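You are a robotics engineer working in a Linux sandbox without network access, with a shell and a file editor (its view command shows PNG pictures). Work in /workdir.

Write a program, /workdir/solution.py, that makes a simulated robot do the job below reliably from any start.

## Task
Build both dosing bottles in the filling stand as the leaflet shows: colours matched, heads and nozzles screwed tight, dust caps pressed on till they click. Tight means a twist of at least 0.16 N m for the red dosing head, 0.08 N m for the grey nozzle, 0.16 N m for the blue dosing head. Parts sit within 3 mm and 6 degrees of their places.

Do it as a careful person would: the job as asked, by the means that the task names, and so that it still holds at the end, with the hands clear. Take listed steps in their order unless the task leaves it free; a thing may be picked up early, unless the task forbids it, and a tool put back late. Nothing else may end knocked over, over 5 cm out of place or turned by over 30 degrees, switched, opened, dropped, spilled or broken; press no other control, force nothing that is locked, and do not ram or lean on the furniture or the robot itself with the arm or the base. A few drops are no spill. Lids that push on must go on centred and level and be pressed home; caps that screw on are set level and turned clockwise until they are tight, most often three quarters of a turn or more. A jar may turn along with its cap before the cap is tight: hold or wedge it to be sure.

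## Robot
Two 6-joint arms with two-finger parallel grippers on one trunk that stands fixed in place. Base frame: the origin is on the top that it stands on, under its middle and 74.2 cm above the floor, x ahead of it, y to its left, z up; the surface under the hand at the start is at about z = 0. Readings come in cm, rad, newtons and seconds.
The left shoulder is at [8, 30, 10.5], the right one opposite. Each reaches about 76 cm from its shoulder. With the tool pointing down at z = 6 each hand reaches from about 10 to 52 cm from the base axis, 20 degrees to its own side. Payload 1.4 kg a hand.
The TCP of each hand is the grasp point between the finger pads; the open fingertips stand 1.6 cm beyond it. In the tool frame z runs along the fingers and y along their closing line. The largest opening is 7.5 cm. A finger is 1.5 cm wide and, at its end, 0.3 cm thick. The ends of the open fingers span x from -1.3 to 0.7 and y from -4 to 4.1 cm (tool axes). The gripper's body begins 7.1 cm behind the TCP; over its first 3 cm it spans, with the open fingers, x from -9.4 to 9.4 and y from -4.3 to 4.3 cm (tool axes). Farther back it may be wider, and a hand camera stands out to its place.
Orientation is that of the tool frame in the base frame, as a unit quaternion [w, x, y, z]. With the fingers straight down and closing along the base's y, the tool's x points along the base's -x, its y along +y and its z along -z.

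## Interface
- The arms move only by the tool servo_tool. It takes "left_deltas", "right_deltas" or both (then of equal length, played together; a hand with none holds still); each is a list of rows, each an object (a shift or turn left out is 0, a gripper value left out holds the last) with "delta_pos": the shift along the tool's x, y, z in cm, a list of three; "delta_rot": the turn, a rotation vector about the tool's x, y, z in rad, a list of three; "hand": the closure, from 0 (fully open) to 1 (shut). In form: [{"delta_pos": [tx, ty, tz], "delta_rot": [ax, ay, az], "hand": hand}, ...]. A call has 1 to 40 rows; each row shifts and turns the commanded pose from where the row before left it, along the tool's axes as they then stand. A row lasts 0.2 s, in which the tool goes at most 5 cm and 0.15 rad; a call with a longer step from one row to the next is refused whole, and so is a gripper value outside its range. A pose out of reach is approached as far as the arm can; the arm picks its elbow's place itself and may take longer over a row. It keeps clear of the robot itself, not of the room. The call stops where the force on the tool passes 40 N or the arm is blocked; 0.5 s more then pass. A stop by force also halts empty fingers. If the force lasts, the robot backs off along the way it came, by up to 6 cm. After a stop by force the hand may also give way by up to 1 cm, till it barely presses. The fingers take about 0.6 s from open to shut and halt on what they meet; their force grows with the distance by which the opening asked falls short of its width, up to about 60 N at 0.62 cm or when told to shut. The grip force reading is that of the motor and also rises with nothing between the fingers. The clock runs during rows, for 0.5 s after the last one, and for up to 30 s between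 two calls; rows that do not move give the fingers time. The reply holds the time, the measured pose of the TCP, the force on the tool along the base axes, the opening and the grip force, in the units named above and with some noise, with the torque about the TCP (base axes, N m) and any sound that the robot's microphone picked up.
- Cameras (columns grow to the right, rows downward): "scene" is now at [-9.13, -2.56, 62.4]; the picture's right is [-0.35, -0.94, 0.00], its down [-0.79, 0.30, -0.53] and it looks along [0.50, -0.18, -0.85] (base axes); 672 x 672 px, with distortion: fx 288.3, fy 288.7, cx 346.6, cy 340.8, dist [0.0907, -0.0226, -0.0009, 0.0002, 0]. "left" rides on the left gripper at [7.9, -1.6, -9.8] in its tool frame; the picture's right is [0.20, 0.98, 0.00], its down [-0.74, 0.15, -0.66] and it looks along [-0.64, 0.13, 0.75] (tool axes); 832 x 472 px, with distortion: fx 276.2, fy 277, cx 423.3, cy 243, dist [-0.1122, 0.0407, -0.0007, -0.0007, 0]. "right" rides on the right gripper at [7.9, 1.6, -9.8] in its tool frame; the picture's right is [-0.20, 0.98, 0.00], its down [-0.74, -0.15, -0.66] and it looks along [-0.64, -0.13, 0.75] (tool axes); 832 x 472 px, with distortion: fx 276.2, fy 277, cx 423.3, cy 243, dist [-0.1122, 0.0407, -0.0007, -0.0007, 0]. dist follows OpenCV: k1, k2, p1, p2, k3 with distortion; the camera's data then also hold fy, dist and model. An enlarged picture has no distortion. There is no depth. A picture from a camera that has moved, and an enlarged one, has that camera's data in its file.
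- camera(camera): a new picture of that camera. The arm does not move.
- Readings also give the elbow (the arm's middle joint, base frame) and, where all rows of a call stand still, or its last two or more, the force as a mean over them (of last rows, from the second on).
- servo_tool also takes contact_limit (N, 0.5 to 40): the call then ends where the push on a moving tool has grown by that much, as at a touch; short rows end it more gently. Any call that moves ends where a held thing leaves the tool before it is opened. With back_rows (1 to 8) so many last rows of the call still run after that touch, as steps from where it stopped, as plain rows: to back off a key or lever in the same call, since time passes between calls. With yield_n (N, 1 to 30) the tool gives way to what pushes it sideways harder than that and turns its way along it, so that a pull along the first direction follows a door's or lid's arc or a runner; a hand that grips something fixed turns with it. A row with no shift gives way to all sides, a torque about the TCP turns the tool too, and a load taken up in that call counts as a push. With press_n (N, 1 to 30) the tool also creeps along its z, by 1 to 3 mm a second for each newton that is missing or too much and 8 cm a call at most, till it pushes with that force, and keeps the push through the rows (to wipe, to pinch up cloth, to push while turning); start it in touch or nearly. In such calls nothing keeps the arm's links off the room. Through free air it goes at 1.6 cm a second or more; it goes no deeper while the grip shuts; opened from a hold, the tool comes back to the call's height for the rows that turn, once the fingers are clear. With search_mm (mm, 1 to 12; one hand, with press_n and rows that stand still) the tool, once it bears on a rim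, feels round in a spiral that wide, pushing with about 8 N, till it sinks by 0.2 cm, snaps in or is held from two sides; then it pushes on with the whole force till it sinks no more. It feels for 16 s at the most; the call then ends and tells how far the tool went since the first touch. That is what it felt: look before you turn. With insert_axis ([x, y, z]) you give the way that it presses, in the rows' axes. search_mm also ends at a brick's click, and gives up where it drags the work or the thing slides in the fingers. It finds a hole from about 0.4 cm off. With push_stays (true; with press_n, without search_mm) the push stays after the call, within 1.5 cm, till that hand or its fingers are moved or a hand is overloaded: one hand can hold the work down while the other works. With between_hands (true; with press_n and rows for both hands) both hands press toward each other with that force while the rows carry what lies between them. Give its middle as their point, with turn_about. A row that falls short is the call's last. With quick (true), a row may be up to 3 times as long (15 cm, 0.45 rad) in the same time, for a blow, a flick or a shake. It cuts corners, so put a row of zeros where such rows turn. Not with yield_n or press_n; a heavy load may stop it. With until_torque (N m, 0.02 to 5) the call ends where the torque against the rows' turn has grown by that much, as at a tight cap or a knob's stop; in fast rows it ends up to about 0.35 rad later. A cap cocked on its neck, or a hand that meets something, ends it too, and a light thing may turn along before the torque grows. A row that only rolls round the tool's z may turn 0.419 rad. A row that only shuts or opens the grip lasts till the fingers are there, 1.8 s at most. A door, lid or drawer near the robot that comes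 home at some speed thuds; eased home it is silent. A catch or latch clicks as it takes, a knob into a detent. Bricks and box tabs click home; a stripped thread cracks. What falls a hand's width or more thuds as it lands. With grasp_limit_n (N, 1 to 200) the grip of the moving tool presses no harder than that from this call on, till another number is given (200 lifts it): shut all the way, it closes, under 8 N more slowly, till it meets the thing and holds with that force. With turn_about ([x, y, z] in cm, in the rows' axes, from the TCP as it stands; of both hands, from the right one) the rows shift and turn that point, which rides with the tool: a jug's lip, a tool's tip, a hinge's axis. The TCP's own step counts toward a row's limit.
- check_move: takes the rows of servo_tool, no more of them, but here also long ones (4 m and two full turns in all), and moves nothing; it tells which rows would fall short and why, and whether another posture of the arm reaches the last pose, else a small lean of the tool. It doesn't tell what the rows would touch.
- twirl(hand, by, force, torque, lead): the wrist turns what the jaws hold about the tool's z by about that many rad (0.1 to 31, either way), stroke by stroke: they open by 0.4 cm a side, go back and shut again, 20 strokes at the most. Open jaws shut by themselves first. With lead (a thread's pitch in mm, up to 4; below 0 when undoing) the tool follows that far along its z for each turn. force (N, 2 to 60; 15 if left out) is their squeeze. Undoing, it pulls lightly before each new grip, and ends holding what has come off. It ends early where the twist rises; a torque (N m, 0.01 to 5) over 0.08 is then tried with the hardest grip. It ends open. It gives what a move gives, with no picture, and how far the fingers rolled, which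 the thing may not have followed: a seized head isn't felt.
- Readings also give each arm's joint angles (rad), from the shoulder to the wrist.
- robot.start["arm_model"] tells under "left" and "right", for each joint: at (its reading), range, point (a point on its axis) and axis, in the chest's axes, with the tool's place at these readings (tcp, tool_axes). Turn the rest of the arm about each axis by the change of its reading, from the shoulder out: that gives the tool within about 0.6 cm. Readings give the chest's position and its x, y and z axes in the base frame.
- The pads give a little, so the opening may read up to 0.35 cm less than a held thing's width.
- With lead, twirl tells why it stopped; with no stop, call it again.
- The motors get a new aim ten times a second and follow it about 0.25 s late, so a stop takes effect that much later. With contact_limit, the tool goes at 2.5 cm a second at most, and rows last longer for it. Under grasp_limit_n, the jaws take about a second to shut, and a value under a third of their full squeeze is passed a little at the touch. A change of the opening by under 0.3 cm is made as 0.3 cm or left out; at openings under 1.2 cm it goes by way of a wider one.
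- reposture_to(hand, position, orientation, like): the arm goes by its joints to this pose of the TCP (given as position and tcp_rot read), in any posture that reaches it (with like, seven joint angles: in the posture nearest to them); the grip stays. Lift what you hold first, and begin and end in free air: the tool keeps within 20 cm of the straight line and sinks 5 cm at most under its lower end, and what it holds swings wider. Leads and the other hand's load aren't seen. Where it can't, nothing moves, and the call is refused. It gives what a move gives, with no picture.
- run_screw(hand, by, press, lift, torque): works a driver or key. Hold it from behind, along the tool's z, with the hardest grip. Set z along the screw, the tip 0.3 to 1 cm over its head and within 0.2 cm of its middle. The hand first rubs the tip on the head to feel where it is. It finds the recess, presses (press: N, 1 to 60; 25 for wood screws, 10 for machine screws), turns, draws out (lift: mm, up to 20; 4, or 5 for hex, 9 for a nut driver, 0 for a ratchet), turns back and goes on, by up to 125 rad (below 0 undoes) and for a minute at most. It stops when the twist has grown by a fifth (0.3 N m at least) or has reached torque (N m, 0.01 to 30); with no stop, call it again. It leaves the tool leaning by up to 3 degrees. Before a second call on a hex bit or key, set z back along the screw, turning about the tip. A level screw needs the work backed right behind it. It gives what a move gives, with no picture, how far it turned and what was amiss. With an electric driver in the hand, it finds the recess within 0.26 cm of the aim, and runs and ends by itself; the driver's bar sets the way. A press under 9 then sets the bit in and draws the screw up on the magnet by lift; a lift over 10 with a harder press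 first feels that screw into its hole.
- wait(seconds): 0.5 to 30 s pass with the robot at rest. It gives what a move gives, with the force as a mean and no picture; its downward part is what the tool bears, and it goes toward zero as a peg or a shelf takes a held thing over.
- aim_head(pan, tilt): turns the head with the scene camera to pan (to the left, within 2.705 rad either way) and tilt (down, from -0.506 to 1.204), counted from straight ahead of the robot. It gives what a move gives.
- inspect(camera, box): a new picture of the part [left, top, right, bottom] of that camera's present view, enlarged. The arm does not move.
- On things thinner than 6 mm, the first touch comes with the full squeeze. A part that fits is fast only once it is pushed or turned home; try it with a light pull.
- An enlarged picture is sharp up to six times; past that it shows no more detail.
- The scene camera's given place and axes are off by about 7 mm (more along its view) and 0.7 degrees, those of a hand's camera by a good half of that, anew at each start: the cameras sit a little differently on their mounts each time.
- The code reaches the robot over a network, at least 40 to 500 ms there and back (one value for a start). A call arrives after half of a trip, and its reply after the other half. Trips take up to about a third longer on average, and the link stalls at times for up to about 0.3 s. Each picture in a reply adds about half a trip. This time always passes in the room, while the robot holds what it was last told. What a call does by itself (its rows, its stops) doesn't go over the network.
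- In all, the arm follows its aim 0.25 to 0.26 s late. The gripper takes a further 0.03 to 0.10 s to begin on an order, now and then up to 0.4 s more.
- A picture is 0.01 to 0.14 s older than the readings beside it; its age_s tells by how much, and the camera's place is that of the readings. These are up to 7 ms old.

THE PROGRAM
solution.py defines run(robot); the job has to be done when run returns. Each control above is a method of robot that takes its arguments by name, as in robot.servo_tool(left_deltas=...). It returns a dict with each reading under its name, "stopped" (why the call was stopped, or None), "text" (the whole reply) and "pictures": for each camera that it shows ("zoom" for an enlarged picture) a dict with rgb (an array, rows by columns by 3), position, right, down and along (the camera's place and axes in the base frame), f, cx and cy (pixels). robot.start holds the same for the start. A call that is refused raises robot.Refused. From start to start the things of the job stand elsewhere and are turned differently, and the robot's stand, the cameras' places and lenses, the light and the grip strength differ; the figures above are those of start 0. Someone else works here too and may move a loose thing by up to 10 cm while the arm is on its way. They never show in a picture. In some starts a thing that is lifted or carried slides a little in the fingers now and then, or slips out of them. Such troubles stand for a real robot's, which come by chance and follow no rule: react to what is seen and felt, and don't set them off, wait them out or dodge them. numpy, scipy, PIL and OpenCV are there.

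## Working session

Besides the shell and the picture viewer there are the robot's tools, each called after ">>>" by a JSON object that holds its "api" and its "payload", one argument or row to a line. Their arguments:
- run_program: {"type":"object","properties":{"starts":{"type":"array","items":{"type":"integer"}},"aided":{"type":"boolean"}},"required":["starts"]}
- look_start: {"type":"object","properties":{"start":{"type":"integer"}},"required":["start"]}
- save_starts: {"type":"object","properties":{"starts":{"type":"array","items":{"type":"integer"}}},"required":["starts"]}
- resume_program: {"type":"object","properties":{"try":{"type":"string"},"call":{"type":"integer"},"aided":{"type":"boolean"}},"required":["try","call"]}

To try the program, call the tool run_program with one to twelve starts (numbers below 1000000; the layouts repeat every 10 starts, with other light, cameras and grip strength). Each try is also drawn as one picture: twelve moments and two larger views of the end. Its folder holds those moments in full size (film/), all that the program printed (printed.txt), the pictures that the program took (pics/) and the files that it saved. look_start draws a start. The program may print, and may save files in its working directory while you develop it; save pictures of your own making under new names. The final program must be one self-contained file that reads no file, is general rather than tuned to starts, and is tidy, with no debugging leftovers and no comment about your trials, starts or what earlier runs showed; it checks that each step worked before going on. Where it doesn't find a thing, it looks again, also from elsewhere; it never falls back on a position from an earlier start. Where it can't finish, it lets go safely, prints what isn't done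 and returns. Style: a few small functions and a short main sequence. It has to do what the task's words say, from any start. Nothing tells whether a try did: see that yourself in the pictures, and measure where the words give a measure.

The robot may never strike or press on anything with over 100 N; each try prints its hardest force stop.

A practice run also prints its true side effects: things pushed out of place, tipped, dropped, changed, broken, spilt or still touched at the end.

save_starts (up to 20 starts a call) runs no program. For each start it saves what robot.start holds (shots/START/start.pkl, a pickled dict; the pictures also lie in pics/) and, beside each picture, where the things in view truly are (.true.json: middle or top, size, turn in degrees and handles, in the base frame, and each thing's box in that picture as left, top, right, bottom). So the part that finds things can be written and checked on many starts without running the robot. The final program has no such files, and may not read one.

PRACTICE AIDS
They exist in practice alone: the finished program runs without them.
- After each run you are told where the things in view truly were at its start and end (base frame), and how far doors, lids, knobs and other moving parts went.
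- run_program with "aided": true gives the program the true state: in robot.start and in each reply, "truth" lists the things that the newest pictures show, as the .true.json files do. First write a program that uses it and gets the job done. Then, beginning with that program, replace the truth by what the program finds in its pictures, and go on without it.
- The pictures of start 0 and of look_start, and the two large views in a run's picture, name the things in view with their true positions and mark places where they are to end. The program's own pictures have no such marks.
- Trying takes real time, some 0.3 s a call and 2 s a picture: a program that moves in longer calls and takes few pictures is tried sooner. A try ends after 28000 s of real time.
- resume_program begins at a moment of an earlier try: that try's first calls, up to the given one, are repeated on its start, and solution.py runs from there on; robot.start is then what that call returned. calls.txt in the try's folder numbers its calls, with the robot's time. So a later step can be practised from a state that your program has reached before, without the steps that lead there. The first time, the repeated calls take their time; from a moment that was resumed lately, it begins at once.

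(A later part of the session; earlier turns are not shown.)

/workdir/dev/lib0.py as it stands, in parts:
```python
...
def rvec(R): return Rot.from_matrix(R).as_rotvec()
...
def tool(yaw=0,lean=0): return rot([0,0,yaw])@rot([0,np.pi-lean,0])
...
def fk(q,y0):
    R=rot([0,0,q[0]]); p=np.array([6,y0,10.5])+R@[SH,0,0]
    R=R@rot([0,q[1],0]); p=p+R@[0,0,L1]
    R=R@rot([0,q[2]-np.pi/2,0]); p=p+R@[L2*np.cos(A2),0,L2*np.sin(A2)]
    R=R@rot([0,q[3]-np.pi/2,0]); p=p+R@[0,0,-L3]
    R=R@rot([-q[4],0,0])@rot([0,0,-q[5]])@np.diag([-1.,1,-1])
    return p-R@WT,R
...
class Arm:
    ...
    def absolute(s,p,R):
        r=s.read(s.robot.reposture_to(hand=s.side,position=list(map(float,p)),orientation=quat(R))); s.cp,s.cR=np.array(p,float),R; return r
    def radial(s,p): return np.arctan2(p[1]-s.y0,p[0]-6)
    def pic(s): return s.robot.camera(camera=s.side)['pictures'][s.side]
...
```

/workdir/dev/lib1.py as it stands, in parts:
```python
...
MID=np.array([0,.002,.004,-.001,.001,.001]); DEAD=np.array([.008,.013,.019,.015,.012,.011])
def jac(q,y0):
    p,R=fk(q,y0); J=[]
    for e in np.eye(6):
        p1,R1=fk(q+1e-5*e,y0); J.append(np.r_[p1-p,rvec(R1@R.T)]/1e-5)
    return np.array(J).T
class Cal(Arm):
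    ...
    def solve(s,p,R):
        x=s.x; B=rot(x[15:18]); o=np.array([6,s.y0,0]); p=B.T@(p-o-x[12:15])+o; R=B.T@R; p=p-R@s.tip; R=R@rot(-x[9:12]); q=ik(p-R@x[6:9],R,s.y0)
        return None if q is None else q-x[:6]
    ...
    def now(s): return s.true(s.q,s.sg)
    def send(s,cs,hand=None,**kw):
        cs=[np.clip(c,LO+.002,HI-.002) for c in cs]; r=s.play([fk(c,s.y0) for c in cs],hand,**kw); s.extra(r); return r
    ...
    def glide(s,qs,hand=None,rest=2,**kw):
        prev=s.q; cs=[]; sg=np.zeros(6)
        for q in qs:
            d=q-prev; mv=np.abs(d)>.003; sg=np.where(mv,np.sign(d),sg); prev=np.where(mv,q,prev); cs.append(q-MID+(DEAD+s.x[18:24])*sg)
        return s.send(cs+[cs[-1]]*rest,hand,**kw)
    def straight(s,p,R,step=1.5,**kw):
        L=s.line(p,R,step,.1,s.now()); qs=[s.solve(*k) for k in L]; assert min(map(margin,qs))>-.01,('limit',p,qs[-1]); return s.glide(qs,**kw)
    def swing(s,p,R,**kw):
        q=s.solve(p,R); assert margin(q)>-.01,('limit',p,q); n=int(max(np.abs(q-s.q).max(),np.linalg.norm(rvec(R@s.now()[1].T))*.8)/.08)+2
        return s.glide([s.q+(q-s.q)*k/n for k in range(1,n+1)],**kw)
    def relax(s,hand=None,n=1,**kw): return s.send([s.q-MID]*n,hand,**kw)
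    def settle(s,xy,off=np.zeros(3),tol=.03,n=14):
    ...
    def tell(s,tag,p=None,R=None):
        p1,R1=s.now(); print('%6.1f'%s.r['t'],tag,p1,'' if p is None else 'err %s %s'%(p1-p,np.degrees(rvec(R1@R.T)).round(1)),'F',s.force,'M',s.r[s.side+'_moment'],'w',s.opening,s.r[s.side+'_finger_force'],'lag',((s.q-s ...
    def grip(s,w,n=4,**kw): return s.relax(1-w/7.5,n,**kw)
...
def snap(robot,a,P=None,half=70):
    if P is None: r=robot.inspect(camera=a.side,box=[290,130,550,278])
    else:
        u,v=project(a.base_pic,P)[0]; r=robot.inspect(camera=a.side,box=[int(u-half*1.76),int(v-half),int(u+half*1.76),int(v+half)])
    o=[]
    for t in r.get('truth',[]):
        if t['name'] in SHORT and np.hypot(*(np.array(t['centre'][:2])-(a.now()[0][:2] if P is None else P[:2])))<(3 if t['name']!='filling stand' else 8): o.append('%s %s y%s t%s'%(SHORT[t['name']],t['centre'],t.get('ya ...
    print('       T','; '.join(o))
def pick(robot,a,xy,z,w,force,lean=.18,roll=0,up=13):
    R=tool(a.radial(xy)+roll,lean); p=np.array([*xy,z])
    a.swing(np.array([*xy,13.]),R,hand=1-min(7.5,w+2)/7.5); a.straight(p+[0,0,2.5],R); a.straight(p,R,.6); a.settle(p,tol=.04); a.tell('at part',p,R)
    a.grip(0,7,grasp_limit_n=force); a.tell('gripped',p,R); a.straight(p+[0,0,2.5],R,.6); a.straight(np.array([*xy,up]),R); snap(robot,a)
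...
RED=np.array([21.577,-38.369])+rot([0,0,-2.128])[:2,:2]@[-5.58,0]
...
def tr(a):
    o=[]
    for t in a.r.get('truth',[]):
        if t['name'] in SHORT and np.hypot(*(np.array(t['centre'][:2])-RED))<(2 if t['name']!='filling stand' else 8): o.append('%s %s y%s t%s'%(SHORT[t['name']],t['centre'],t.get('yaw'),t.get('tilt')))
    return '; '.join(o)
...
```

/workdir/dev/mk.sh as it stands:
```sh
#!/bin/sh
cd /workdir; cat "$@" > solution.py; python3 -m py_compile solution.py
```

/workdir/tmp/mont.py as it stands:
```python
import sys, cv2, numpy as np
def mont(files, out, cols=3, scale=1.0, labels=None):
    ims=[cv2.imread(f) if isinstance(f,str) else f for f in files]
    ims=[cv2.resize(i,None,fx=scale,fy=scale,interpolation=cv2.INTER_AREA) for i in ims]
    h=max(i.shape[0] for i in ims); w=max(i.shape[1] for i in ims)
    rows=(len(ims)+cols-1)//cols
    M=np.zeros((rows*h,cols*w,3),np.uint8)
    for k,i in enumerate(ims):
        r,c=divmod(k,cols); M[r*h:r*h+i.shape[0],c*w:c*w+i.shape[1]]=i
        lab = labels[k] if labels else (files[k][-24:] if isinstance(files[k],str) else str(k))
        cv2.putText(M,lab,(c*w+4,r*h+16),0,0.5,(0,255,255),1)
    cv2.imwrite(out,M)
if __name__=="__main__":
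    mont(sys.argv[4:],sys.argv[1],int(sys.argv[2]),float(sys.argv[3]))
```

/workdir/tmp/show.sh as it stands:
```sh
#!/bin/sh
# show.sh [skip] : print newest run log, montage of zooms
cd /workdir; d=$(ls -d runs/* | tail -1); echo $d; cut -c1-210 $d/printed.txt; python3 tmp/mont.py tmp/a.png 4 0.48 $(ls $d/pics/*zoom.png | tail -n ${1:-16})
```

>>> {"api": "resume_program", "payload": {
  "try": "019_start3",
  "call": 199,
  "aided": true
}}

```text
start 3: the program ran to its end; ended at 326 s after 57 calls; force stops 0; side effects: none; picture: runs/020_start3/film.png
truly, at the start (base frame, cm): filling stand middle [21.6, -38.4, 1.4], turned -122.0 degrees; iron oxide bottle middle [21.0, -2.6, 5.0], turned -84.0 degrees; pin guide middle [15.6, -15.2, 1.5], turned -84.0 degrees; dosing pin middle [21.8, -8.6, 3.0], turned -84.0 degrees; hanger collar middle [14.5, -3.3, 0.8], turned -84.0 degrees; cobalt oxide bottle middle [19.0, -75.0, 5.0], turned -103.0 degrees; pin guide middle [15.2, -61.8, 1.5], turned -103.0 degrees; dosing pin middle [20.5, -69.2, 3.0], turned -103.0 degrees; hanger collar middle [12.6, -73.5, 0.8], turned -103.0 degrees; red dosing head middle [22.8, -20.6, 3.1], turned 96.0 degrees; grey nozzle middle [16.2, -21.2, 1.7], turned 96.0 degrees; red dust cap middle [15.0, -9.3, 2.5], turned 96.0 degrees; blue dosing head middle [23.0, -57.4, 3.1], turned 77.0 degrees; grey nozzle middle [16.5, -55.9, 1.7], turned 77.0 degrees; blue dust cap middle [13.9, -67.7, 2.5], turned 77.0 degrees; dosing bottle leaflet middle [44.6, -28.7, 13.3], turned -90.0 degrees
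truly, at the end (base frame, cm): filling stand middle [21.6, -38.4, 1.4], turned -122.0 degrees; iron oxide bottle middle [24.7, -33.7, 5.4], turned 140.0 degrees; hanger collar middle [14.5, -3.3, 0.8], turned -84.0 degrees; cobalt oxide bottle middle [19.0, -75.0, 5.0], turned -103.0 degrees; red dosing head middle [24.7, -33.7, 11.5], turned 105.0 degrees; grey nozzle middle [16.2, -21.2, 1.7], turned 96.0 degrees; red dust cap middle [15.1, -9.3, 2.5], turned 96.0 degrees; blue dosing head middle [23.0, -57.4, 3.1], turned 77.0 degrees; towel middle [32.5, 18.2, 1.7], its own corners [[28.6, 10.9, 0.1], [24.9, 20.5, 0.1], [29.6, 32.8, 0.1], [45.9, 15.1, 0.1]], 34% lying open; dosing bottle leaflet middle [44.6, -28.7, 13.3], turned -90.0 degrees; grey head tray middle [18.7, -11.9, 1.0], turned -84.0 degrees; beige head tray middle [17.9, -65.5, 1.0], turned -103.0 degrees
6 lag6 -0.016 [' bottle [24.5, -33.7, 5.4] y179.0 t1', ' head [24.4, -33.7, 11.7] y-68.0 t1']
yaw -1.39 [ 24.555 -33.596  10.839] [-0.5 -0.2  0.8] F [1.  0.2 6. ] Mz 0.04 lag6 -0.011 [' bottle [24.5, -33.7, 5.4] y178.0 t1', ' head [24.4, -33.6, 11.7] y-85.0 t1']
yaw -1.69 [ 24.525 -33.64   10.825] [-0.4 -0.1  1.1] F [0.  0.  6.2] Mz 0.04 lag6 -0.021 [' bottle [24.5, -33.7, 5.4] y178.0 t1', ' head [24.4, -33.6, 11.7] y-102.0 t1']
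   settled 13 [0.052 0.084]
 290.6 regrip [ 24.594 -33.449  10.659]  F [ 0.2  0.  -0.1] M [0.01, 0.01, -0.01] w 3.49 40.6 lag [ 4  4  3 -1  1  9]
yaw 0.71 [ 24.448 -33.601  10.669] [-1.  -0.9  1.1] F [ 0.7 -0.2  6.9] Mz 0.04 lag6 -0.009 [' bottle [24.5, -33.7, 5.4] y176.0 t1', ' head [24.4, -33.8, 11.6] y-118.0 t1']
yaw 0.41 [ 24.451 -33.616  10.666] [-1.1 -0.9  0.8] F [-0.1  0.9  6.9] Mz 0.05 lag6 -0.006 [' bottle [24.5, -33.7, 5.4] y175.0 t1', ' head [24.3, -33.7, 11.6] y-135.0 t1']
yaw 0.11 [ 24.399 -33.663  10.647] [-0.9 -0.9  0.9] F [-0.1  0.4  5.7] Mz 0.09 lag6 -0.013 [' bottle [24.4, -33.7, 5.4] y175.0 t2', ' head [24.3, -33.7, 11.6] y-152.0 t2']
yaw -0.19 [ 24.418 -33.583  10.674] [-1.  -0.9  1. ] F [-1.  -0.9  6.8] Mz 0.08 lag6 -0.010 [' bottle [24.4, -33.7, 5.5] y175.0 t2', ' head [24.2, -33.7, 11.6] y-169.0 t2']
yaw -0.49 [ 24.498 -33.615  10.66 ] [-1.  -0.6  0.9] F [ 0.2 -0.7  2.1] Mz 0.07 lag6 -0.010 [' bottle [24.5, -33.7, 5.5] y174.0 t2', ' head [24.3, -33.7, 11.6] y173.0 t2']
yaw -0.79 [ 24.636 -33.667  10.597] [-0.8  0.1  0.7] F [ 0.3 -0.8  4.6] Mz 0.03 lag6 -0.007 [' bottle [24.5, -33.7, 5.4] y173.0 t1', ' head [24.4, -33.6, 11.6] y156.0 t1']
yaw -1.09 [ 24.509 -33.673  10.591] [-0.8 -0.2  1.7] F [ 0.9 -1.3  6. ] Mz 0.19 lag6 -0.025 [' bottle [24.5, -33.7, 5.4] y171.0 t2', ' head [24.3, -33.6, 11.6] y140.0 t2']
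yaw -1.39 [ 24.497 -33.635  10.593] [-0.8 -0.3  1.8] F [-0.1 -1.8  7.8] Mz 0.19 lag6 -0.027 [' bottle [24.5, -33.7, 5.5] y157.0 t2', ' head [24.4, -33.5, 11.6] y123.0 t2']
yaw -1.69 [ 24.526 -33.636  10.574] [-0.6 -0.1  1.3] F [-0.1 -1.4  7.5] Mz 0.12 lag6 -0.021 [' bottle [24.5, -33.7, 5.4] y140.0 t2', ' head [24.4, -33.5, 11.6] y105.0 t2']
   settled 13 [0.041 0.3  ]
 324.8 regrip [ 24.577 -33.313  10.391]  F [-1.  -1.9  0.4] M [-0.03, 0.05, 0.0] w 3.46 39.7 lag [ 1  0  5 -3  2  2]
       T stand [21.6, -38.4, 1.4] y-122.0 t0; bottle [24.7, -33.7, 5.4] y140.0 t0; head [24.7, -33.7, 11.5] y105.0 t0
stand [21.6, -38.4, 1.4] y-122.0 t0; bottle [24.7, -33.7, 5.4] y140.0 t0; head [24.7, -33.7, 11.5] y105.0 t0
```

```bash
cd /workdir; tmp/show.sh 8 | head -12
```

```text
runs/020_start3
yaw 0.71 [ 24.409 -33.675  10.92 ] [-0.8 -0.8  1.1] F [0.1 0.8 6.1] Mz 0.05 lag6 -0.015 [' bottle [24.5, -33.8, 5.4] y-179.0 t1', ' head [24.4, -33.8, 11.8] y35.0 t1']
yaw 0.41 [ 24.413 -33.673  10.887] [-0.7 -0.7  1.1] F [-0.2  2.1  7.2] Mz 0.08 lag6 -0.017 [' bottle [24.5, -33.8, 5.4] y-179.0 t1', ' head [24.4, -33.8, 11.8] y18.0 t1']
yaw 0.11 [ 24.352 -33.591  10.861] [-0.8 -0.7  0.9] F [-0.6 -0.1  5.3] Mz 0.03 lag6 -0.011 [' bottle [24.5, -33.7, 5.4] y-179.0 t1', ' head [24.3, -33.7, 11.7] y1.0 t1']
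yaw -0.19 [ 24.324 -33.591  10.885] [-0.9 -0.9  1. ] F [-0.6 -0.3  6.2] Mz 0.07 lag6 -0.013 [' bottle [24.4, -33.7, 5.4] y-179.0 t2', ' head [24.3, -33.7, 11.7] y-16.0 t2']
yaw -0.49 [ 24.4   -33.623  10.872] [-0.8 -0.6  1. ] F [-1.  -0.3  3.1] Mz 0.03 lag6 -0.014 [' bottle [24.5, -33.7, 5.4] y-180.0 t1', ' head [24.3, -33.7, 11.7] y-33.0 t1']
yaw -0.79 [ 24.599 -33.653  10.862] [-0.6  0.   1.1] F [ 0.8 -1.5  5.3] Mz 0.07 lag6 -0.016 [' bottle [24.5, -33.7, 5.4] y179.0 t1', ' head [24.5, -33.7, 11.7] y-50.0 t1']
yaw -1.09 [ 24.551 -33.692  10.812] [-0.4 -0.1  0.8] F [ 0.3 -0.3  5.4] Mz 0.06 lag6 -0.016 [' bottle [24.5, -33.7, 5.4] y179.0 t1', ' head [24.4, -33.7, 11.7] y-68.0 t1']
yaw -1.39 [ 24.555 -33.596  10.839] [-0.5 -0.2  0.8] F [1.  0.2 6. ] Mz 0.04 lag6 -0.011 [' bottle [24.5, -33.7, 5.4] y178.0 t1', ' head [24.4, -33.6, 11.7] y-85.0 t1']
yaw -1.69 [ 24.525 -33.64   10.825] [-0.4 -0.1  1.1] F [0.  0.  6.2] Mz 0.04 lag6 -0.021 [' bottle [24.5, -33.7, 5.4] y178.0 t1', ' head [24.4, -33.6, 11.7] y-102.0 t1']
   settled 13 [0.052 0.084]
 290.6 regrip [ 24.594 -33.449  10.659]  F [ 0.2  0.  -0.1] M [0.01, 0.01, -0.01] w 3.49 40.6 lag [ 4  4  3 -1  1  9]
```

```bash
cd /workdir
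tail -3 runs/020_start3/calls.txt
cat >> dev/lib1.py <<'E'
KP=np.array([80,80,80,10,10,10.])
def adopt(robot):
    a=Cal(robot,'right'); a.cp,a.cR=fk(a.q-MID,a.y0); return a
def push(a,q,F):
    return jac(q,a.y0)[2]*-F/100/KP
def brief(a): return [k for k in tr(a).split(';') if 'guide' not in k and 'pin' not in k and '[21.6, -38.4, 1.4] y-122.0 t0' not in k]
def turn(a,xy,yaw,by,F,lean=0):
    z=a.now()[0][2]; n=int(abs(by)/.1)+1; qs=[a.solve(np.array([*xy,z]),tool(yaw+by*k/n,lean)) for k in range(n+1)]
    cs=[q-MID+DEAD*np.clip((q-p)/.003,-1,1)*.9+push(a,q,F) for p,q in zip(qs,qs[1:])]; a.send(cs+[cs[-1]]*2); yaw+=by
    p,R=a.now(); print('yaw %.2f F%d'%(yaw,F),p,np.degrees(rvec(R@tool(yaw,lean).T)).round(1),'F',a.force,'M',a.r['right_moment'],'lag6 %.3f'%(a.q-a.c)[5],brief(a))
    return yaw
E
cat > dev/e9.py <<'E'
def run(robot):
    a=adopt(robot); y=a.radial(RED)+1.2; xy=np.array([24.6,-33.65]); a.straight(np.array([*xy,11.2]),tool(y,0)); a.settle(xy,tol=.05); a.grip(0,6,grasp_limit_n=200); a.tell('grip')
    for F in (10,15,20,25,30,35):
        for k in range(3): y=turn(a,xy,y,-.14,F)
    a.relax(n=3); a.tell('relaxed'); a.grip(5); snap(robot,a); print(tr(a))
E
dev/mk.sh dev/lib0.py dev/lib1.py dev/e9.py
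```

```text
254 324.8 s servo_tool
255 326.2 s servo_tool
256 326.3 s inspect
```

>>> {"api": "resume_program", "payload": {
  "try": "020_start3",
  "call": 256,
  "aided": true
}}

```text
start 3: the program ran to its end; ended at 367 s after 34 calls; force stops 0; side effects: none; picture: runs/021_start3/film.png
truly, at the start (base frame, cm): filling stand middle [21.6, -38.4, 1.4], turned -122.0 degrees; iron oxide bottle middle [21.0, -2.6, 5.0], turned -84.0 degrees; pin guide middle [15.6, -15.2, 1.5], turned -84.0 degrees; dosing pin middle [21.8, -8.6, 3.0], turned -84.0 degrees; hanger collar middle [14.5, -3.3, 0.8], turned -84.0 degrees; cobalt oxide bottle middle [19.0, -75.0, 5.0], turned -103.0 degrees; pin guide middle [15.2, -61.8, 1.5], turned -103.0 degrees; dosing pin middle [20.5, -69.2, 3.0], turned -103.0 degrees; hanger collar middle [12.6, -73.5, 0.8], turned -103.0 degrees; red dosing head middle [22.8, -20.6, 3.1], turned 96.0 degrees; grey nozzle middle [16.2, -21.2, 1.7], turned 96.0 degrees; red dust cap middle [15.0, -9.3, 2.5], turned 96.0 degrees; blue dosing head middle [23.0, -57.4, 3.1], turned 77.0 degrees; grey nozzle middle [16.5, -55.9, 1.7], turned 77.0 degrees; blue dust cap middle [13.9, -67.7, 2.5], turned 77.0 degrees; dosing bottle leaflet middle [44.6, -28.7, 13.3], turned -90.0 degrees
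truly, at the end (base frame, cm): filling stand middle [21.6, -38.4, 1.4], turned -122.0 degrees; iron oxide bottle middle [24.7, -33.7, 5.4], turned 16.0 degrees; hanger collar middle [14.5, -3.3, 0.8], turned -84.0 degrees; cobalt oxide bottle middle [19.0, -75.0, 5.0], turned -103.0 degrees; red dosing head middle [24.7, -33.7, 11.5], turned -35.0 degrees; grey nozzle middle [16.2, -21.2, 1.7], turned 96.0 degrees; red dust cap middle [15.1, -9.3, 2.5], turned 96.0 degrees; blue dosing head middle [23.0, -57.4, 3.1], turned 77.0 degrees; towel middle [32.5, 18.2, 1.7], its own corners [[28.6, 10.9, 0.1], [24.9, 20.5, 0.1], [29.6, 32.8, 0.1], [45.9, 15.1, 0.1]], 34% lying open; dosing bottle leaflet middle [44.6, -28.7, 13.3], turned -90.0 degrees; grey head tray middle [18.7, -11.9, 1.0], turned -84.0 degrees; beige head tray middle [17.9, -65.5, 1.0], turned -103.0 degrees
-0.050 [' bottle [24.7, -33.7, 5.4] y103.0 t0', ' head [24.6, -33.7, 11.5] y52.0 t0']
yaw -0.11 F20 [ 24.735 -33.634  11.081] [-0.2 -0.2  2.9] F [ 1.  -0.6 20.4] M [-0.14, 0.26, 0.29] lag6 -0.047 [' bottle [24.6, -33.7, 5.4] y95.0 t0', ' head [24.6, -33.8, 11.5] y44.0 t0']
yaw -0.25 F20 [ 24.725 -33.678  11.102] [-0.2 -0.4  3.2] F [ 1.   1.  20.5] M [-0.12, 0.2, 0.41] lag6 -0.054 [' bottle [24.6, -33.8, 5.4] y87.0 t0', ' head [24.6, -33.8, 11.5] y36.0 t0']
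yaw -0.39 F25 [ 24.681 -33.665  11.012] [-0.3 -0.1  3.3] F [ 0.1  0.9 25.4] M [-0.14, 0.15, 0.42] lag6 -0.054 [' bottle [24.6, -33.7, 5.4] y79.0 t0', ' head [24.6, -33.7, 11.5] y28.0 t0']
yaw -0.53 F25 [ 24.609 -33.696  10.959] [-0.5 -0.   3. ] F [ 2.3 -0.3 25.6] M [-0.1, 0.27, 0.38] lag6 -0.050 [' bottle [24.6, -33.8, 5.4] y71.0 t0', ' head [24.6, -33.8, 11.5] y20.0 t0']
yaw -0.67 F25 [ 24.59  -33.709  10.953] [-0.7 -0.6  3.7] F [ 0.2  0.2 26.7] M [-0.17, 0.21, 0.48] lag6 -0.060 [' bottle [24.6, -33.7, 5.4] y64.0 t0', ' head [24.6, -33.8, 11.5] y13.0 t0']
yaw -0.81 F30 [ 24.543 -33.763  10.775] [-0.6 -0.1  3.4] F [ 0.5  1.2 29.4] M [-0.16, 0.24, 0.44] lag6 -0.061 [' bottle [24.6, -33.7, 5.4] y55.0 t0', ' head [24.6, -33.8, 11.5] y5.0 t0']
yaw -0.95 F30 [ 24.559 -33.761  10.727] [-1.  -0.7  3.2] F [-0.1  0.4 30.9] M [-0.16, 0.2, 0.36] lag6 -0.057 [' bottle [24.7, -33.8, 5.4] y47.0 t0', ' head [24.6, -33.8, 11.5] y-3.0 t0']
yaw -1.09 F30 [ 24.558 -33.749  10.712] [-1.  -0.5  3.8] F [-1.   0.2 32. ] M [-0.19, 0.12, 0.49] lag6 -0.065 [' bottle [24.7, -33.7, 5.4] y40.0 t0', ' head [24.6, -33.7, 11.5] y-11.0 t0']
yaw -1.23 F35 [ 24.573 -33.75   10.683] [-1.  -0.5  3.7] F [-0.2  0.8 36.1] M [-0.21, 0.08, 0.47] lag6 -0.067 [' bottle [24.7, -33.7, 5.4] y32.0 t0', ' head [24.7, -33.7, 11.5] y-19.0 t0']
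yaw -1.37 F35 [ 24.583 -33.728  10.679] [-1.  -0.4  3.7] F [ 0.  1. 36.] M [-0.12, 0.13, 0.4] lag6 -0.065 [' bottle [24.7, -33.7, 5.4] y24.0 t0', ' head [24.7, -33.7, 11.5] y-27.0 t0']
yaw -1.51 F35 [ 24.491 -33.712  10.632] [-1.1 -0.4  4.3] F [ 0.3 -0.2 36.3] M [-0.15, 0.26, 0.59] lag6 -0.075 [' bottle [24.7, -33.7, 5.4] y17.0 t0', ' head [24.6, -33.7, 11.5] y-34.0 t0']
 365.7 relaxed [ 24.65  -33.729  11.054]  F [-1.7  0.7  6.5] M [-0.08, 0.12, 0.01] w 3.46 50.7 lag [  3 -13  -4   1  -4  12]
       T stand [21.6, -38.4, 1.4] y-122.0 t0; bottle [24.7, -33.7, 5.4] y16.0 t0; head [24.7, -33.7, 11.5] y-35.0 t0
stand [21.6, -38.4, 1.4] y-122.0 t0; bottle [24.7, -33.7, 5.4] y16.0 t0; head [24.7, -33.7, 11.5] y-35.0 t0
```

```bash
cd /workdir; tmp/show.sh 8 | head -10
```

```text
runs/021_start3
   settled 10 [0.045 0.033]
 338.5 grip [ 24.654 -33.617  11.185]  F [-0.8  0.5 -0.4] M [-0.04, 0.04, 0.0] w 3.46 51.7 lag [ 0  2  3 -1  1  1]
yaw 0.87 F10 [ 24.722 -33.497  11.115] [ 0.  -0.   1.8] F [-1.3  0.1  9. ] M [-0.05, -0.09, 0.17] lag6 -0.028 [' bottle [24.7, -33.6, 5.4] y135.0 t0', ' head [24.7, -33.6, 11.5] y99.0 t0']
yaw 0.73 F10 [ 24.727 -33.473  11.112] [-0.1  0.   2.2] F [-2.2  0.2 10. ] M [-0.08, -0.12, 0.23] lag6 -0.031 [' bottle [24.7, -33.6, 5.4] y134.0 t0', ' head [24.7, -33.6, 11.5] y91.0 t0']
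yaw 0.59 F10 [ 24.72  -33.525  11.115] [0.  0.1 2.1] F [-0.8  1.7 10.1] M [-0.14, -0.04, 0.24] lag6 -0.033 [' bottle [24.7, -33.6, 5.4] y131.0 t0', ' head [24.7, -33.7, 11.5] y83.0 t0']
yaw 0.45 F15 [ 24.734 -33.539  11.094] [0.  0.1 2.4] F [-1.7  0.7 14.5] M [-0.22, -0.02, 0.28] lag6 -0.038 [' bottle [24.6, -33.6, 5.4] y126.0 t0', ' head [24.7, -33.7, 11.5] y75.0 t0']
yaw 0.31 F15 [ 24.763 -33.48   11.089] [-0.   0.1  2.3] F [-1.4  0.2 14.6] M [-0.18, -0.03, 0.27] lag6 -0.033 [' bottle [24.7, -33.6, 5.4] y118.0 t0', ' head [24.7, -33.7, 11.5] y67.0 t0']
yaw 0.17 F15 [ 24.763 -33.526  11.095] [-0.1  0.   2.8] F [-0.5  0.  14.5] M [-0.2, 0.04, 0.35] lag6 -0.042 [' bottle [24.7, -33.6, 5.4] y111.0 t0', ' head [24.7, -33.7, 11.5] y60.0 t0']
yaw 0.03 F20 [ 24.745 -33.649  11.084] [-0.1 -0.   3. ] F [-0.4  0.4 19.1] M [-0.19, 0.17, 0.36] lag6 -0.050 [' bottle [24.7, -33.7, 5.4] y103.0 t0', ' head [24.6, -33.7, 11.5] y52.0 t0']
```

```bash
cd /workdir
tail -1 runs/021_start3/calls.txt
cat > dev/e9.py <<'E'
def lower(a,xy,R,foot,zs):
    p=np.array([*xy,0.])
    for z in zs:
        p[2]=z; a.straight(p,R,.4); a.tell('down',p,R); print('      ',brief(a))
        if a.force[2]>3: break
        a.settle(p,foot,.05,4)
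def run(robot):
    a=adopt(robot); b=Arm(robot,'left'); b.base_pic=b.pic(); side=lambda z=13,h=30:snap(robot,b,np.array([*RED,z]),h)
    xy=np.array([24.65,-33.7]); p,R=a.now(); a.straight(np.array([*p[:2],16.5]),R); a.swing(np.array([*xy,17.5]),tool(a.radial(xy),.18)); snap(robot,a); side()
    a.swing(np.array([22,-22,18]),tool(.3,.18))
    pick(robot,a,(14.463,-3.319),2.2,4,25,up=14)
    R=tool(a.radial(xy),.18); foot=np.array([0,0,1.5]); p=np.array([*(xy-(R@foot)[:2]),16.8]); a.swing(np.array([22,-22,18]),tool(.3,.18)); a.swing(p,R); a.settle(xy,foot); snap(robot,a); side()
E
sed -i 's/pick(robot,a,(14.463,-3.319),2.2/pick(robot,a,np.array([14.463,-3.319])-(tool(a.radial([14.463,-3.319]),.18)@[0,0,1.5])[:2],2.15/' dev/e9.py
cat >> dev/e9.py <<'E'
    for z in (15.5,14.8,14.2,13.7,13.2,12.8,12.4,12):
        p[2]=z; a.straight(p,R,.4); a.tell('down',p,R); print('      ',brief(a))
        if a.force[2]>3: break
        a.settle(xy,foot,.05,4)
    snap(robot,a); a.grip(5.5); a.straight(np.array([*p[:2],17.5]),R); snap(robot,a); side()
    a.swing(np.array([22,-24,17]),tool(-.3,.1))
    pick(robot,a,(16.214,-21.185),2.25,2.3,30,lean=0,roll=-.9,up=15)
    R=tool(a.radial(xy)+1.2,0); foot=np.array([0,0,1.8]); p=np.array([*xy,16.5]); a.swing(np.array([24,-27,16.6]),tool(a.radial(xy)+.8,0)); a.swing(p,R); a.settle(xy,foot); snap(robot,a); side()
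    lower(a,xy,R,foot,(16,15.6,15.3,15,14.7,14.4)); snap(robot,a); side()
E
dev/mk.sh dev/lib0.py dev/lib1.py dev/e9.py
```

```text
290 367.2 s inspect
```

>>> {"api": "resume_program", "payload": {
  "try": "021_start3",
  "call": 290,
  "aided": true
}}

```text
start 3: the program ran to its end; ended at 484 s after 101 calls; force stops 0; side effects: dh nozzle0 is still touched; picture: runs/022_start3/film.png
truly, at the start (base frame, cm): filling stand middle [21.6, -38.4, 1.4], turned -122.0 degrees; iron oxide bottle middle [21.0, -2.6, 5.0], turned -84.0 degrees; pin guide middle [15.6, -15.2, 1.5], turned -84.0 degrees; dosing pin middle [21.8, -8.6, 3.0], turned -84.0 degrees; hanger collar middle [14.5, -3.3, 0.8], turned -84.0 degrees; cobalt oxide bottle middle [19.0, -75.0, 5.0], turned -103.0 degrees; pin guide middle [15.2, -61.8, 1.5], turned -103.0 degrees; dosing pin middle [20.5, -69.2, 3.0], turned -103.0 degrees; hanger collar middle [12.6, -73.5, 0.8], turned -103.0 degrees; red dosing head middle [22.8, -20.6, 3.1], turned 96.0 degrees; grey nozzle middle [16.2, -21.2, 1.7], turned 96.0 degrees; red dust cap middle [15.0, -9.3, 2.5], turned 96.0 degrees; blue dosing head middle [23.0, -57.4, 3.1], turned 77.0 degrees; grey nozzle middle [16.5, -55.9, 1.7], turned 77.0 degrees; blue dust cap middle [13.9, -67.7, 2.5], turned 77.0 degrees; dosing bottle leaflet middle [44.6, -28.7, 13.3], turned -90.0 degrees
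truly, at the end (base frame, cm): filling stand middle [21.6, -38.4, 1.4], turned -122.0 degrees; iron oxide bottle middle [24.6, -33.7, 5.4], turned 16.0 degrees; hanger collar middle [24.6, -33.7, 11.3], turned -168.0 degrees; cobalt oxide bottle middle [19.0, -75.0, 5.0], turned -103.0 degrees; pin guide middle [15.2, -61.8, 1.5], turned -103.0 degrees; dosing pin middle [20.5, -69.2, 3.0], turned -103.0 degrees; red dosing head middle [24.6, -33.7, 11.5], turned -35.0 degrees; grey nozzle middle [24.6, -33.6, 14.8], turned 163.0 degrees; red dust cap middle [15.2, -9.3, 2.5], turned 95.0 degrees; blue dosing head middle [23.0, -57.4, 3.1], turned 77.0 degrees; grey nozzle middle [16.5, -55.9, 1.7], turned 77.0 degrees; blue dust cap middle [13.9, -67.7, 2.5], turned 77.0 degrees; towel middle [32.5, 18.2, 1.7], its own corners [[28.6, 10.9, 0.1], [24.9, 20.5, 0.1], [29.6, 32.8, 0.1], [45.9, 15.1, 0.1]], 34% lying open; dosing bottle leaflet middle [44.6, -28.7, 13.3], turned -90.0 degrees; grey head tray middle [18.9, -12.0, 1.0], turned -85.0 degrees; beige head tray middle [17.9, -65.5, 1.0], turned -103.0 degrees
 F [ 1.  -0.5 -0.1] M [0.02, 0.02, 0.0] w 4.18 0.0 lag [ 2  3  4 -3  2  3]
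 450.4 gripped [ 16.284 -21.131   2.123] err [ 0.07   0.054 -0.127] [-0.5 -0.5  0.1] F [ 0.3 -0.9 -0.2] M [0.02, 0.01, 0.02] w 2.12 30.1 lag [ 0  3  4 -1  1  1]
       T nozzle [16.2, -21.1, 14.4] y95.0 t0
   settled 4 [0.094 0.149]
       T stand [21.6, -38.4, 1.4] y-122.0 t0; bottle [24.7, -33.7, 5.4] y16.0 t0; collar [24.7, -33.7, 11.2] y-168.0 t0; head [24.7, -33.7, 11.5] y-35.0 t0; nozzle [24.7, -33.6, 16.2] y164.0 t2
       T stand [21.6, -38.4, 1.4] y-122.0 t0; bottle [24.7, -33.7, 5.4] y16.0 t0; collar [24.7, -33.7, 11.2] y-168.0 t0; head [24.7, -33.7, 11.5] y-35.0 t0; nozzle [24.7, -33.6, 16.2] y164.0 t2
 467.8 down [ 24.661 -33.455  16.05 ] err [0.011 0.245 0.05 ] [-0.3 -0.6  0.1] F [-0.7  0.6  1.1] M [0.0, 0.03, -0.04] w 2.12 29.9 lag [ 24 -19 -11   8  19  26]
       [' bottle [24.7, -33.7, 5.4] y16.0 t0', ' collar [24.7, -33.7, 11.2] y-168.0 t0', ' head [24.7, -33.7, 11.5] y-35.0 t0', ' nozzle [24.7, -33.5, 15.7] y163.0 t1']
   settled 3 [0.052 0.214]
 473.3 down [ 24.624 -33.558  15.446] err [-0.026  0.142 -0.154] [-0.3 -0.4 -0.2] F [ 0.6 -0.7  1.6] M [-0.02, 0.01, -0.01] w 2.12 29.9 lag [ 18 -19  -3   2  18  25]
       [' bottle [24.7, -33.7, 5.4] y16.0 t0', ' collar [24.7, -33.7, 11.2] y-168.0 t0', ' head [24.7, -33.7, 11.5] y-35.0 t0', ' nozzle [24.6, -33.7, 15.1] y163.0 t1']
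   settled 3 [-0.011  0.205]
 477.9 down [ 24.614 -33.54   15.456] err [-0.036  0.16   0.156] [-0.1 -0.3 -0.2] F [ 0.3  0.4 -0.7] M [-0.02, 0.02, -0.02] w 2.12 30.0 lag [ 16 -16   2   1  15  23]
       [' bottle [24.7, -33.7, 5.4] y16.0 t0', ' collar [24.7, -33.7, 11.2] y-168.0 t0', ' head [24.7, -33.7, 11.5] y-35.0 t0', ' nozzle [24.6, -33.6, 15.1] y163.0 t1']
   settled 3 [-0.024  0.094]
 483.4 down [ 24.655 -33.539  15.124] err [0.005 0.161 0.124] [-0.3 -0.4  0.1] F [ 0.6 -0.1  7.6] M [0.21, 0.02, -0.04] w 2.12 29.8 lag [ 19 -17 -15  13  18  22]
       [' bottle [24.6, -33.7, 5.4] y16.0 t0', ' collar [24.6, -33.7, 11.3] y-168.0 t0', ' head [24.6, -33.7, 11.5] y-35.0 t0', ' nozzle [24.6, -33.6, 14.8] y163.0 t1']
       T stand [21.6, -38.4, 1.4] y-122.0 t0; bottle [24.6, -33.7, 5.4] y16.0 t0; collar [24.6, -33.7, 11.3] y-168.0 t0; head [24.6, -33.7, 11.5] y-35.0 t0; nozzle [24.6, -33.6, 14.8] y163.0 t1
       T stand [21.6, -38.4, 1.4] y-122.0 t0; bottle [24.6, -33.7, 5.4] y16.0 t0; collar [24.6, -33.7, 11.3] y-168.0 t0; head [24.6, -33.7, 11.5] y-35.0 t0; nozzle [24.6, -33.6, 14.8] y163.0 t1
```

```bash
cd /workdir; tmp/show.sh 12 | head -32
```

```text
runs/022_start3
       T stand [21.6, -38.4, 1.4] y-122.0 t0; bottle [24.7, -33.7, 5.4] y16.0 t0; pin [24.6, -33.7, 11.2] y22.0 t0; head [24.7, -33.7, 11.5] y-35.0 t0
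       T stand [21.6, -38.4, 1.4] y-122.0 t0; bottle [24.7, -33.7, 5.4] y16.0 t0; head [24.7, -33.7, 11.5] y-35.0 t0
   settled 1 [ 0.014 -0.032]
 385.5 at part [14.396 -3.607  2.145] err [ 0.014 -0.032 -0.005] [-0.3 -0.6  0.1] F [ 1.5 -1.3  2.4] M [0.05, 0.09, 0.05] w 5.98 0.1 lag [ 0  0  6 -2  2  1]
 387.5 gripped [14.355 -3.577  2.176] err [-0.027 -0.002  0.026] [-0.3 -0.6  0.1] F [ 0.5  1.  -0.2] M [0.01, 0.03, 0.0] w 3.89 24.7 lag [2 2 2 1 1 3]
       T collar [14.5, -3.5, 12.4] y-84.0 t0
   settled 2 [-0.018  0.071]
       T stand [21.6, -38.4, 1.4] y-122.0 t0; bottle [24.7, -33.7, 5.4] y16.0 t0; collar [24.6, -33.7, 15.6] y-168.0 t1; head [24.7, -33.7, 11.5] y-35.0 t0
       T stand [21.6, -38.4, 1.4] y-122.0 t0; bottle [24.7, -33.7, 5.4] y16.0 t0; collar [24.6, -33.7, 15.6] y-168.0 t1; head [24.7, -33.7, 11.5] y-35.0 t0
 402.9 down [ 24.381 -33.567  15.43 ] err [-0.006  0.081 -0.07 ] [-0.1 -0.3 -0. ] F [ 1.1 -0.4  0.8] M [-0.02, 0.02, -0.03] w 3.89 24.9 lag [ 13 -17  -8   8  15  17]
       [' bottle [24.7, -33.7, 5.4] y16.0 t0', ' collar [24.7, -33.7, 14.1] y-168.0 t1', ' head [24.7, -33.7, 11.5] y-35.0 t0']
   settled 3 [-0.011  0.054]
 407.6 down [ 24.385 -33.556  14.626] err [-0.002  0.092 -0.174] [-0.1 -0.   0.1] F [0.3 0.5 1.4] M [0.02, 0.04, -0.03] w 3.89 25.3 lag [ 14 -14  -7   7  15  16]
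       [' bottle [24.7, -33.7, 5.4] y16.0 t0', ' collar [24.7, -33.7, 13.3] y-168.0 t0', ' head [24.7, -33.7, 11.5] y-35.0 t0']
   settled 2 [0.007 0.065]
 411.5 down [ 24.347 -33.538  14.012] err [-0.039  0.11  -0.188] [-0.2  0.1  0.1] F [1.4 0.5 1.4] M [0.01, 0.03, -0.04] w 3.89 24.8 lag [16  0 -6  8 18 18]
       [' bottle [24.7, -33.7, 5.4] y16.0 t0', ' collar [24.6, -33.7, 12.7] y-168.0 t0', ' head [24.7, -33.7, 11.5] y-35.0 t0']
   settled 3 [0.13  0.034]
 417.1 down [ 24.367 -33.567  13.699] err [-0.02   0.081 -0.001] [-0.2 -0.1  0.1] F [0.4 0.9 1.5] M [-0.02, 0.08, 0.01] w 3.89 24.9 lag [ 15 -16 -12  12  17  17]
       [' bottle [24.7, -33.7, 5.4] y16.0 t0', ' collar [24.7, -33.7, 12.4] y-168.0 t1', ' head [24.7, -33.7, 11.5] y-35.0 t0']
   settled 3 [ 0.109 -0.037]
 422.6 down [ 24.428 -33.58   13.088] err [ 0.041  0.068 -0.112] [-0.3 -0.4  0. ] F [0.1 0.5 1. ] M [-0.04, 0.02, -0.04] w 3.89 25.3 lag [ 14 -17  -6   4  17  18]
       [' bottle [24.7, -33.7, 5.4] y16.0 t0', ' collar [24.7, -33.7, 11.8] y-168.0 t1', ' head [24.7, -33.7, 11.5] y-35.0 t0']
   settled 2 [0.007 0.039]
 426.3 down [ 24.33  -33.57   12.729] err [-0.057  0.078 -0.071] [-0.3 -0.5 -0. ] F [0.6 0.4 1.6] M [-0.02, 0.01, 0.01] w 3.89 24.6 lag [ 13 -23  -4   6  17  18]
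       [' bottle [24.7, -33.7, 5.4] y16.0 t0', ' collar [24.6, -33.7, 11.4] y-168.0 t1', ' head [24.7, -33.7, 11.5] y-35.0 t0']
   settled 1 [0.022 0.047]
 429.4 down [ 24.359 -33.57   12.518] err [-0.028  0.078  0.118] [-0.3 -0.7  0. ] F [0.6 0.4 5.7] M [-0.02, 0.09, -0.02] w 3.89 25.8 lag [ 13 -25 -10  10  16  18]
       [' bottle [24.7, -33.7, 5.4] y16.0 t0', ' collar [24.6, -33.7, 11.3] y-168.0 t1', ' head [24.7, -33.7, 11.5] y-35.0 t0']
       T stand [21.6, -38.4, 1.4] y-122.0 t0; bottle [24.7, -33.7, 5.4] y16.0 t0; collar [24.6, -33.7, 11.3] y-168.0 t1; head [24.7, -33.7, 11.5] y-35.0 t0
       T stand [21.6, -38.4, 1.4] y-122.0 t0; bottle [24.7, -33.7, 5.4] y16.0 t0; collar [24.7, -33.7, 11.2] y-168.0 t0; head [24.7, -33.7, 11.5] y-35.0 t0
```

View /workdir/tmp/a.png

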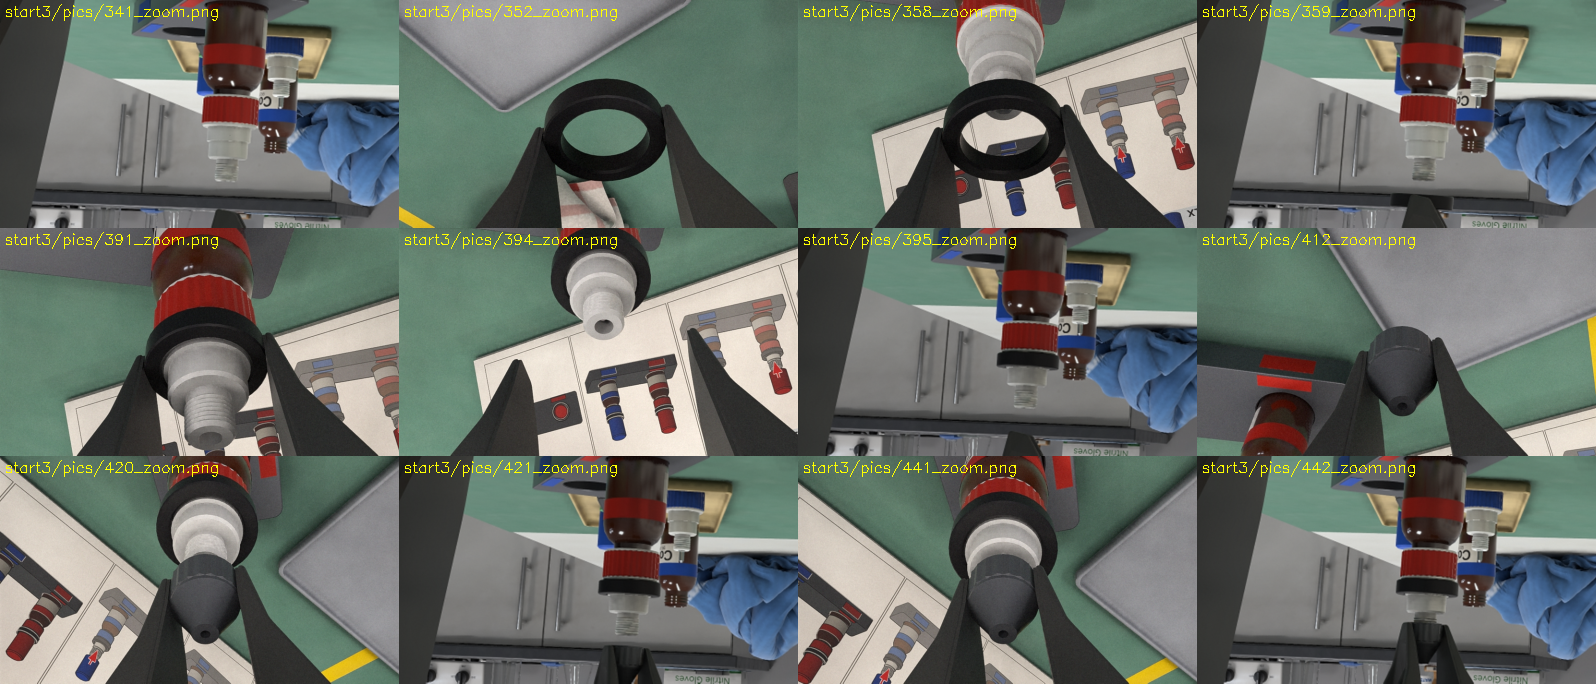

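```bash
cd /workdir
tail -1 runs/022_start3/calls.txt
cat > dev/e9.py <<'E'
def run(robot):
    a=adopt(robot); b=Arm(robot,'left'); b.base_pic=b.pic(); side=lambda z=13,h=30:snap(robot,b,np.array([*RED,z]),h)
    xy=np.array([24.62,-33.68]); y0=a.radial(xy)+1.2
    a.grip(4); print(brief(a)); a.absolute(a.p+[0,0,.3],a.R); print(brief(a)); z=15.2
    for i in range(7):
        a.glide([a.solve(np.array([*xy,z]),tool(t,0)) for t in np.linspace(y0-2.6 if i else y0,y0,20 if i else 2)]); a.settle(xy,tol=.05); a.grip(0,6,grasp_limit_n=40); a.tell('regrip'); y=y0; n=0
        for k in range(5):
            y=turn(a,xy,y,-.52,8 if n==0 else 8+5*n)
            if a.r['right_moment'][2]>.14: n+=1
        z=a.now()[0][2]; a.relax(n=2); a.grip(3.4)
        if n>=2: break
    snap(robot,a); side(); print(tr(a))
E
dev/mk.sh dev/lib0.py dev/lib1.py dev/e9.py
```

```text
391 483.7 s inspect
```

>>> {"api": "resume_program", "payload": {
  "try": "022_start3",
  "call": 391,
  "aided": true
}}

```text
start 3: the program ran to its end; ended at 649 s after 92 calls; force stops 0; side effects: none; picture: runs/023_start3/film.png
truly, at the start (base frame, cm): filling stand middle [21.6, -38.4, 1.4], turned -122.0 degrees; iron oxide bottle middle [21.0, -2.6, 5.0], turned -84.0 degrees; pin guide middle [15.6, -15.2, 1.5], turned -84.0 degrees; dosing pin middle [21.8, -8.6, 3.0], turned -84.0 degrees; hanger collar middle [14.5, -3.3, 0.8], turned -84.0 degrees; cobalt oxide bottle middle [19.0, -75.0, 5.0], turned -103.0 degrees; pin guide middle [15.2, -61.8, 1.5], turned -103.0 degrees; dosing pin middle [20.5, -69.2, 3.0], turned -103.0 degrees; hanger collar middle [12.6, -73.5, 0.8], turned -103.0 degrees; red dosing head middle [22.8, -20.6, 3.1], turned 96.0 degrees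; grey nozzle middle [16.2, -21.2, 1.7], turned 96.0 degrees; red dust cap middle [15.0, -9.3, 2.5], turned 96.0 degrees; blue dosing head middle [23.0, -57.4, 3.1], turned 77.0 degrees; grey nozzle middle [16.5, -55.9, 1.7], turned 77.0 degrees; blue dust cap middle [13.9, -67.7, 2.5], turned 77.0 degrees; dosing bottle leaflet middle [44.6, -28.7, 13.3], turned -90.0 degrees
truly, at the end (base frame, cm): filling stand middle [21.6, -38.4, 1.4], turned -122.0 degrees; iron oxide bottle middle [24.7, -33.7, 5.4], turned 3.0 degrees; hanger collar middle [24.7, -33.7, 11.2], turned 179.0 degrees; cobalt oxide bottle middle [19.0, -75.0, 5.0], turned -103.0 degrees; pin guide middle [15.2, -61.8, 1.5], turned -103.0 degrees; dosing pin middle [20.5, -69.2, 3.0], turned -103.0 degrees; red dosing head middle [24.7, -33.7, 11.5], turned -48.0 degrees; grey nozzle middle [24.7, -33.7, 14.3], turned -157.0 degrees; red dust cap middle [15.2, -9.3, 2.5], turned 95.0 degrees; blue dosing head middle [23.0, -57.4, 3.1], turned 77.0 degrees; grey nozzle middle [16.5, -55.9, 1.7], turned 77.0 degrees; blue dust cap middle [13.9, -67.7, 2.5], turned 77.0 degrees; towel middle [32.5, 18.2, 1.7], its own corners [[28.6, 10.9, 0.1], [24.9, 20.5, 0.1], [29.6, 32.8, 0.1], [45.9, 15.1, 0.1]], 34% lying open; dosing bottle leaflet middle [44.6, -28.7, 13.3], turned -90.0 degrees; grey head tray middle [18.9, -12.0, 1.0], turned -85.0 degrees; beige head tray middle [17.9, -65.5, 1.0], turned -103.0 degrees
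.02] lag6 -0.018 [' bottle [24.7, -33.7, 5.4] y5.0 t0', ' collar [24.7, -33.7, 11.2] y-179.0 t0', ' head [24.7, -33.7, 11.5] y-46.0 t0', ' nozzle [24.7, -33.7, 14.4] y22.0 t0']
yaw -1.60 F8 [ 24.695 -33.691  14.892] [-0.1 -0.   0.4] F [ 1.1 -0.1  8.5] M [0.0, 0.07, 0.04] lag6 -0.014 [' bottle [24.7, -33.7, 5.4] y5.0 t0', ' collar [24.7, -33.7, 11.2] y-179.0 t0', ' head [24.7, -33.7, 11.5] y-46.0 t0', ' nozzle [24.6, -33.7, 14.4] y-8.0 t0']
   settled 1 [0.057 0.038]
 634.9 regrip [ 24.668 -33.642  14.752]  F [-0.7  1.1  0.7] M [0.02, 0.03, 0.05] w 2.16 38.9 lag [ 0  2  4 -1  1  1]
yaw 0.48 F8 [ 24.783 -33.609  14.716] [0.3 0.2 0.7] F [-1.6 -0.4  6.1] M [-0.01, -0.04, 0.03] lag6 -0.019 [' bottle [24.7, -33.7, 5.4] y4.0 t0', ' collar [24.7, -33.7, 11.2] y-180.0 t0', ' head [24.7, -33.7, 11.5] y-46.0 t0', ' nozzle [24.7, -33.7, 14.4] y-37.0 t0']
yaw -0.04 F8 [ 24.74  -33.637  14.724] [ 0.2 -0.3  0.8] F [-1.8 -0.3  6.6] M [-0.03, 0.09, 0.04] lag6 -0.020 [' bottle [24.7, -33.7, 5.4] y4.0 t0', ' collar [24.7, -33.7, 11.2] y180.0 t0', ' head [24.7, -33.7, 11.5] y-47.0 t0', ' nozzle [24.7, -33.7, 14.4] y-67.0 t0']
yaw -0.56 F8 [ 24.74  -33.76   14.703] [ 0.1 -0.3  0.7] F [ 0.5  0.3 10. ] M [-0.08, 0.11, 0.04] lag6 -0.023 [' bottle [24.7, -33.7, 5.4] y4.0 t0', ' collar [24.7, -33.7, 11.2] y180.0 t0', ' head [24.7, -33.7, 11.5] y-47.0 t0', ' nozzle [24.7, -33.7, 14.4] y-97.0 t0']
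yaw -1.08 F8 [ 24.804 -33.713  14.692] [-0.2 -0.1  0.9] F [ 0.9 -0.6 10.4] M [-0.04, 0.08, 0.05] lag6 -0.019 [' bottle [24.7, -33.7, 5.4] y3.0 t0', ' collar [24.7, -33.7, 11.2] y179.0 t0', ' head [24.7, -33.7, 11.5] y-47.0 t0', ' nozzle [24.7, -33.7, 14.3] y-126.0 t0']
yaw -1.60 F8 [ 24.677 -33.736  14.684] [-0.2 -0.1  0.5] F [0.1 0.2 8.7] M [-0.04, 0.12, 0.04] lag6 -0.018 [' bottle [24.7, -33.7, 5.4] y3.0 t0', ' collar [24.6, -33.7, 11.3] y179.0 t0', ' head [24.6, -33.7, 11.5] y-48.0 t0', ' nozzle [24.6, -33.7, 14.3] y-157.0 t1']
       T stand [21.6, -38.4, 1.4] y-122.0 t0; bottle [24.7, -33.7, 5.4] y3.0 t0; collar [24.7, -33.7, 11.2] y179.0 t0; head [24.7, -33.7, 11.5] y-48.0 t0; nozzle [24.7, -33.7, 14.3] y-157.0 t0
       T stand [21.6, -38.4, 1.4] y-122.0 t0; bottle [24.7, -33.7, 5.4] y3.0 t0; collar [24.7, -33.7, 11.2] y179.0 t0; head [24.7, -33.7, 11.5] y-48.0 t0; nozzle [24.7, -33.7, 14.3] y-157.0 t0
stand [21.6, -38.4, 1.4] y-122.0 t0; bottle [24.7, -33.7, 5.4] y3.0 t0; collar [24.7, -33.7, 11.2] y179.0 t0; head [24.7, -33.7, 11.5] y-48.0 t0; nozzle [24.7, -33.7, 14.3] y-157.0 t0
```

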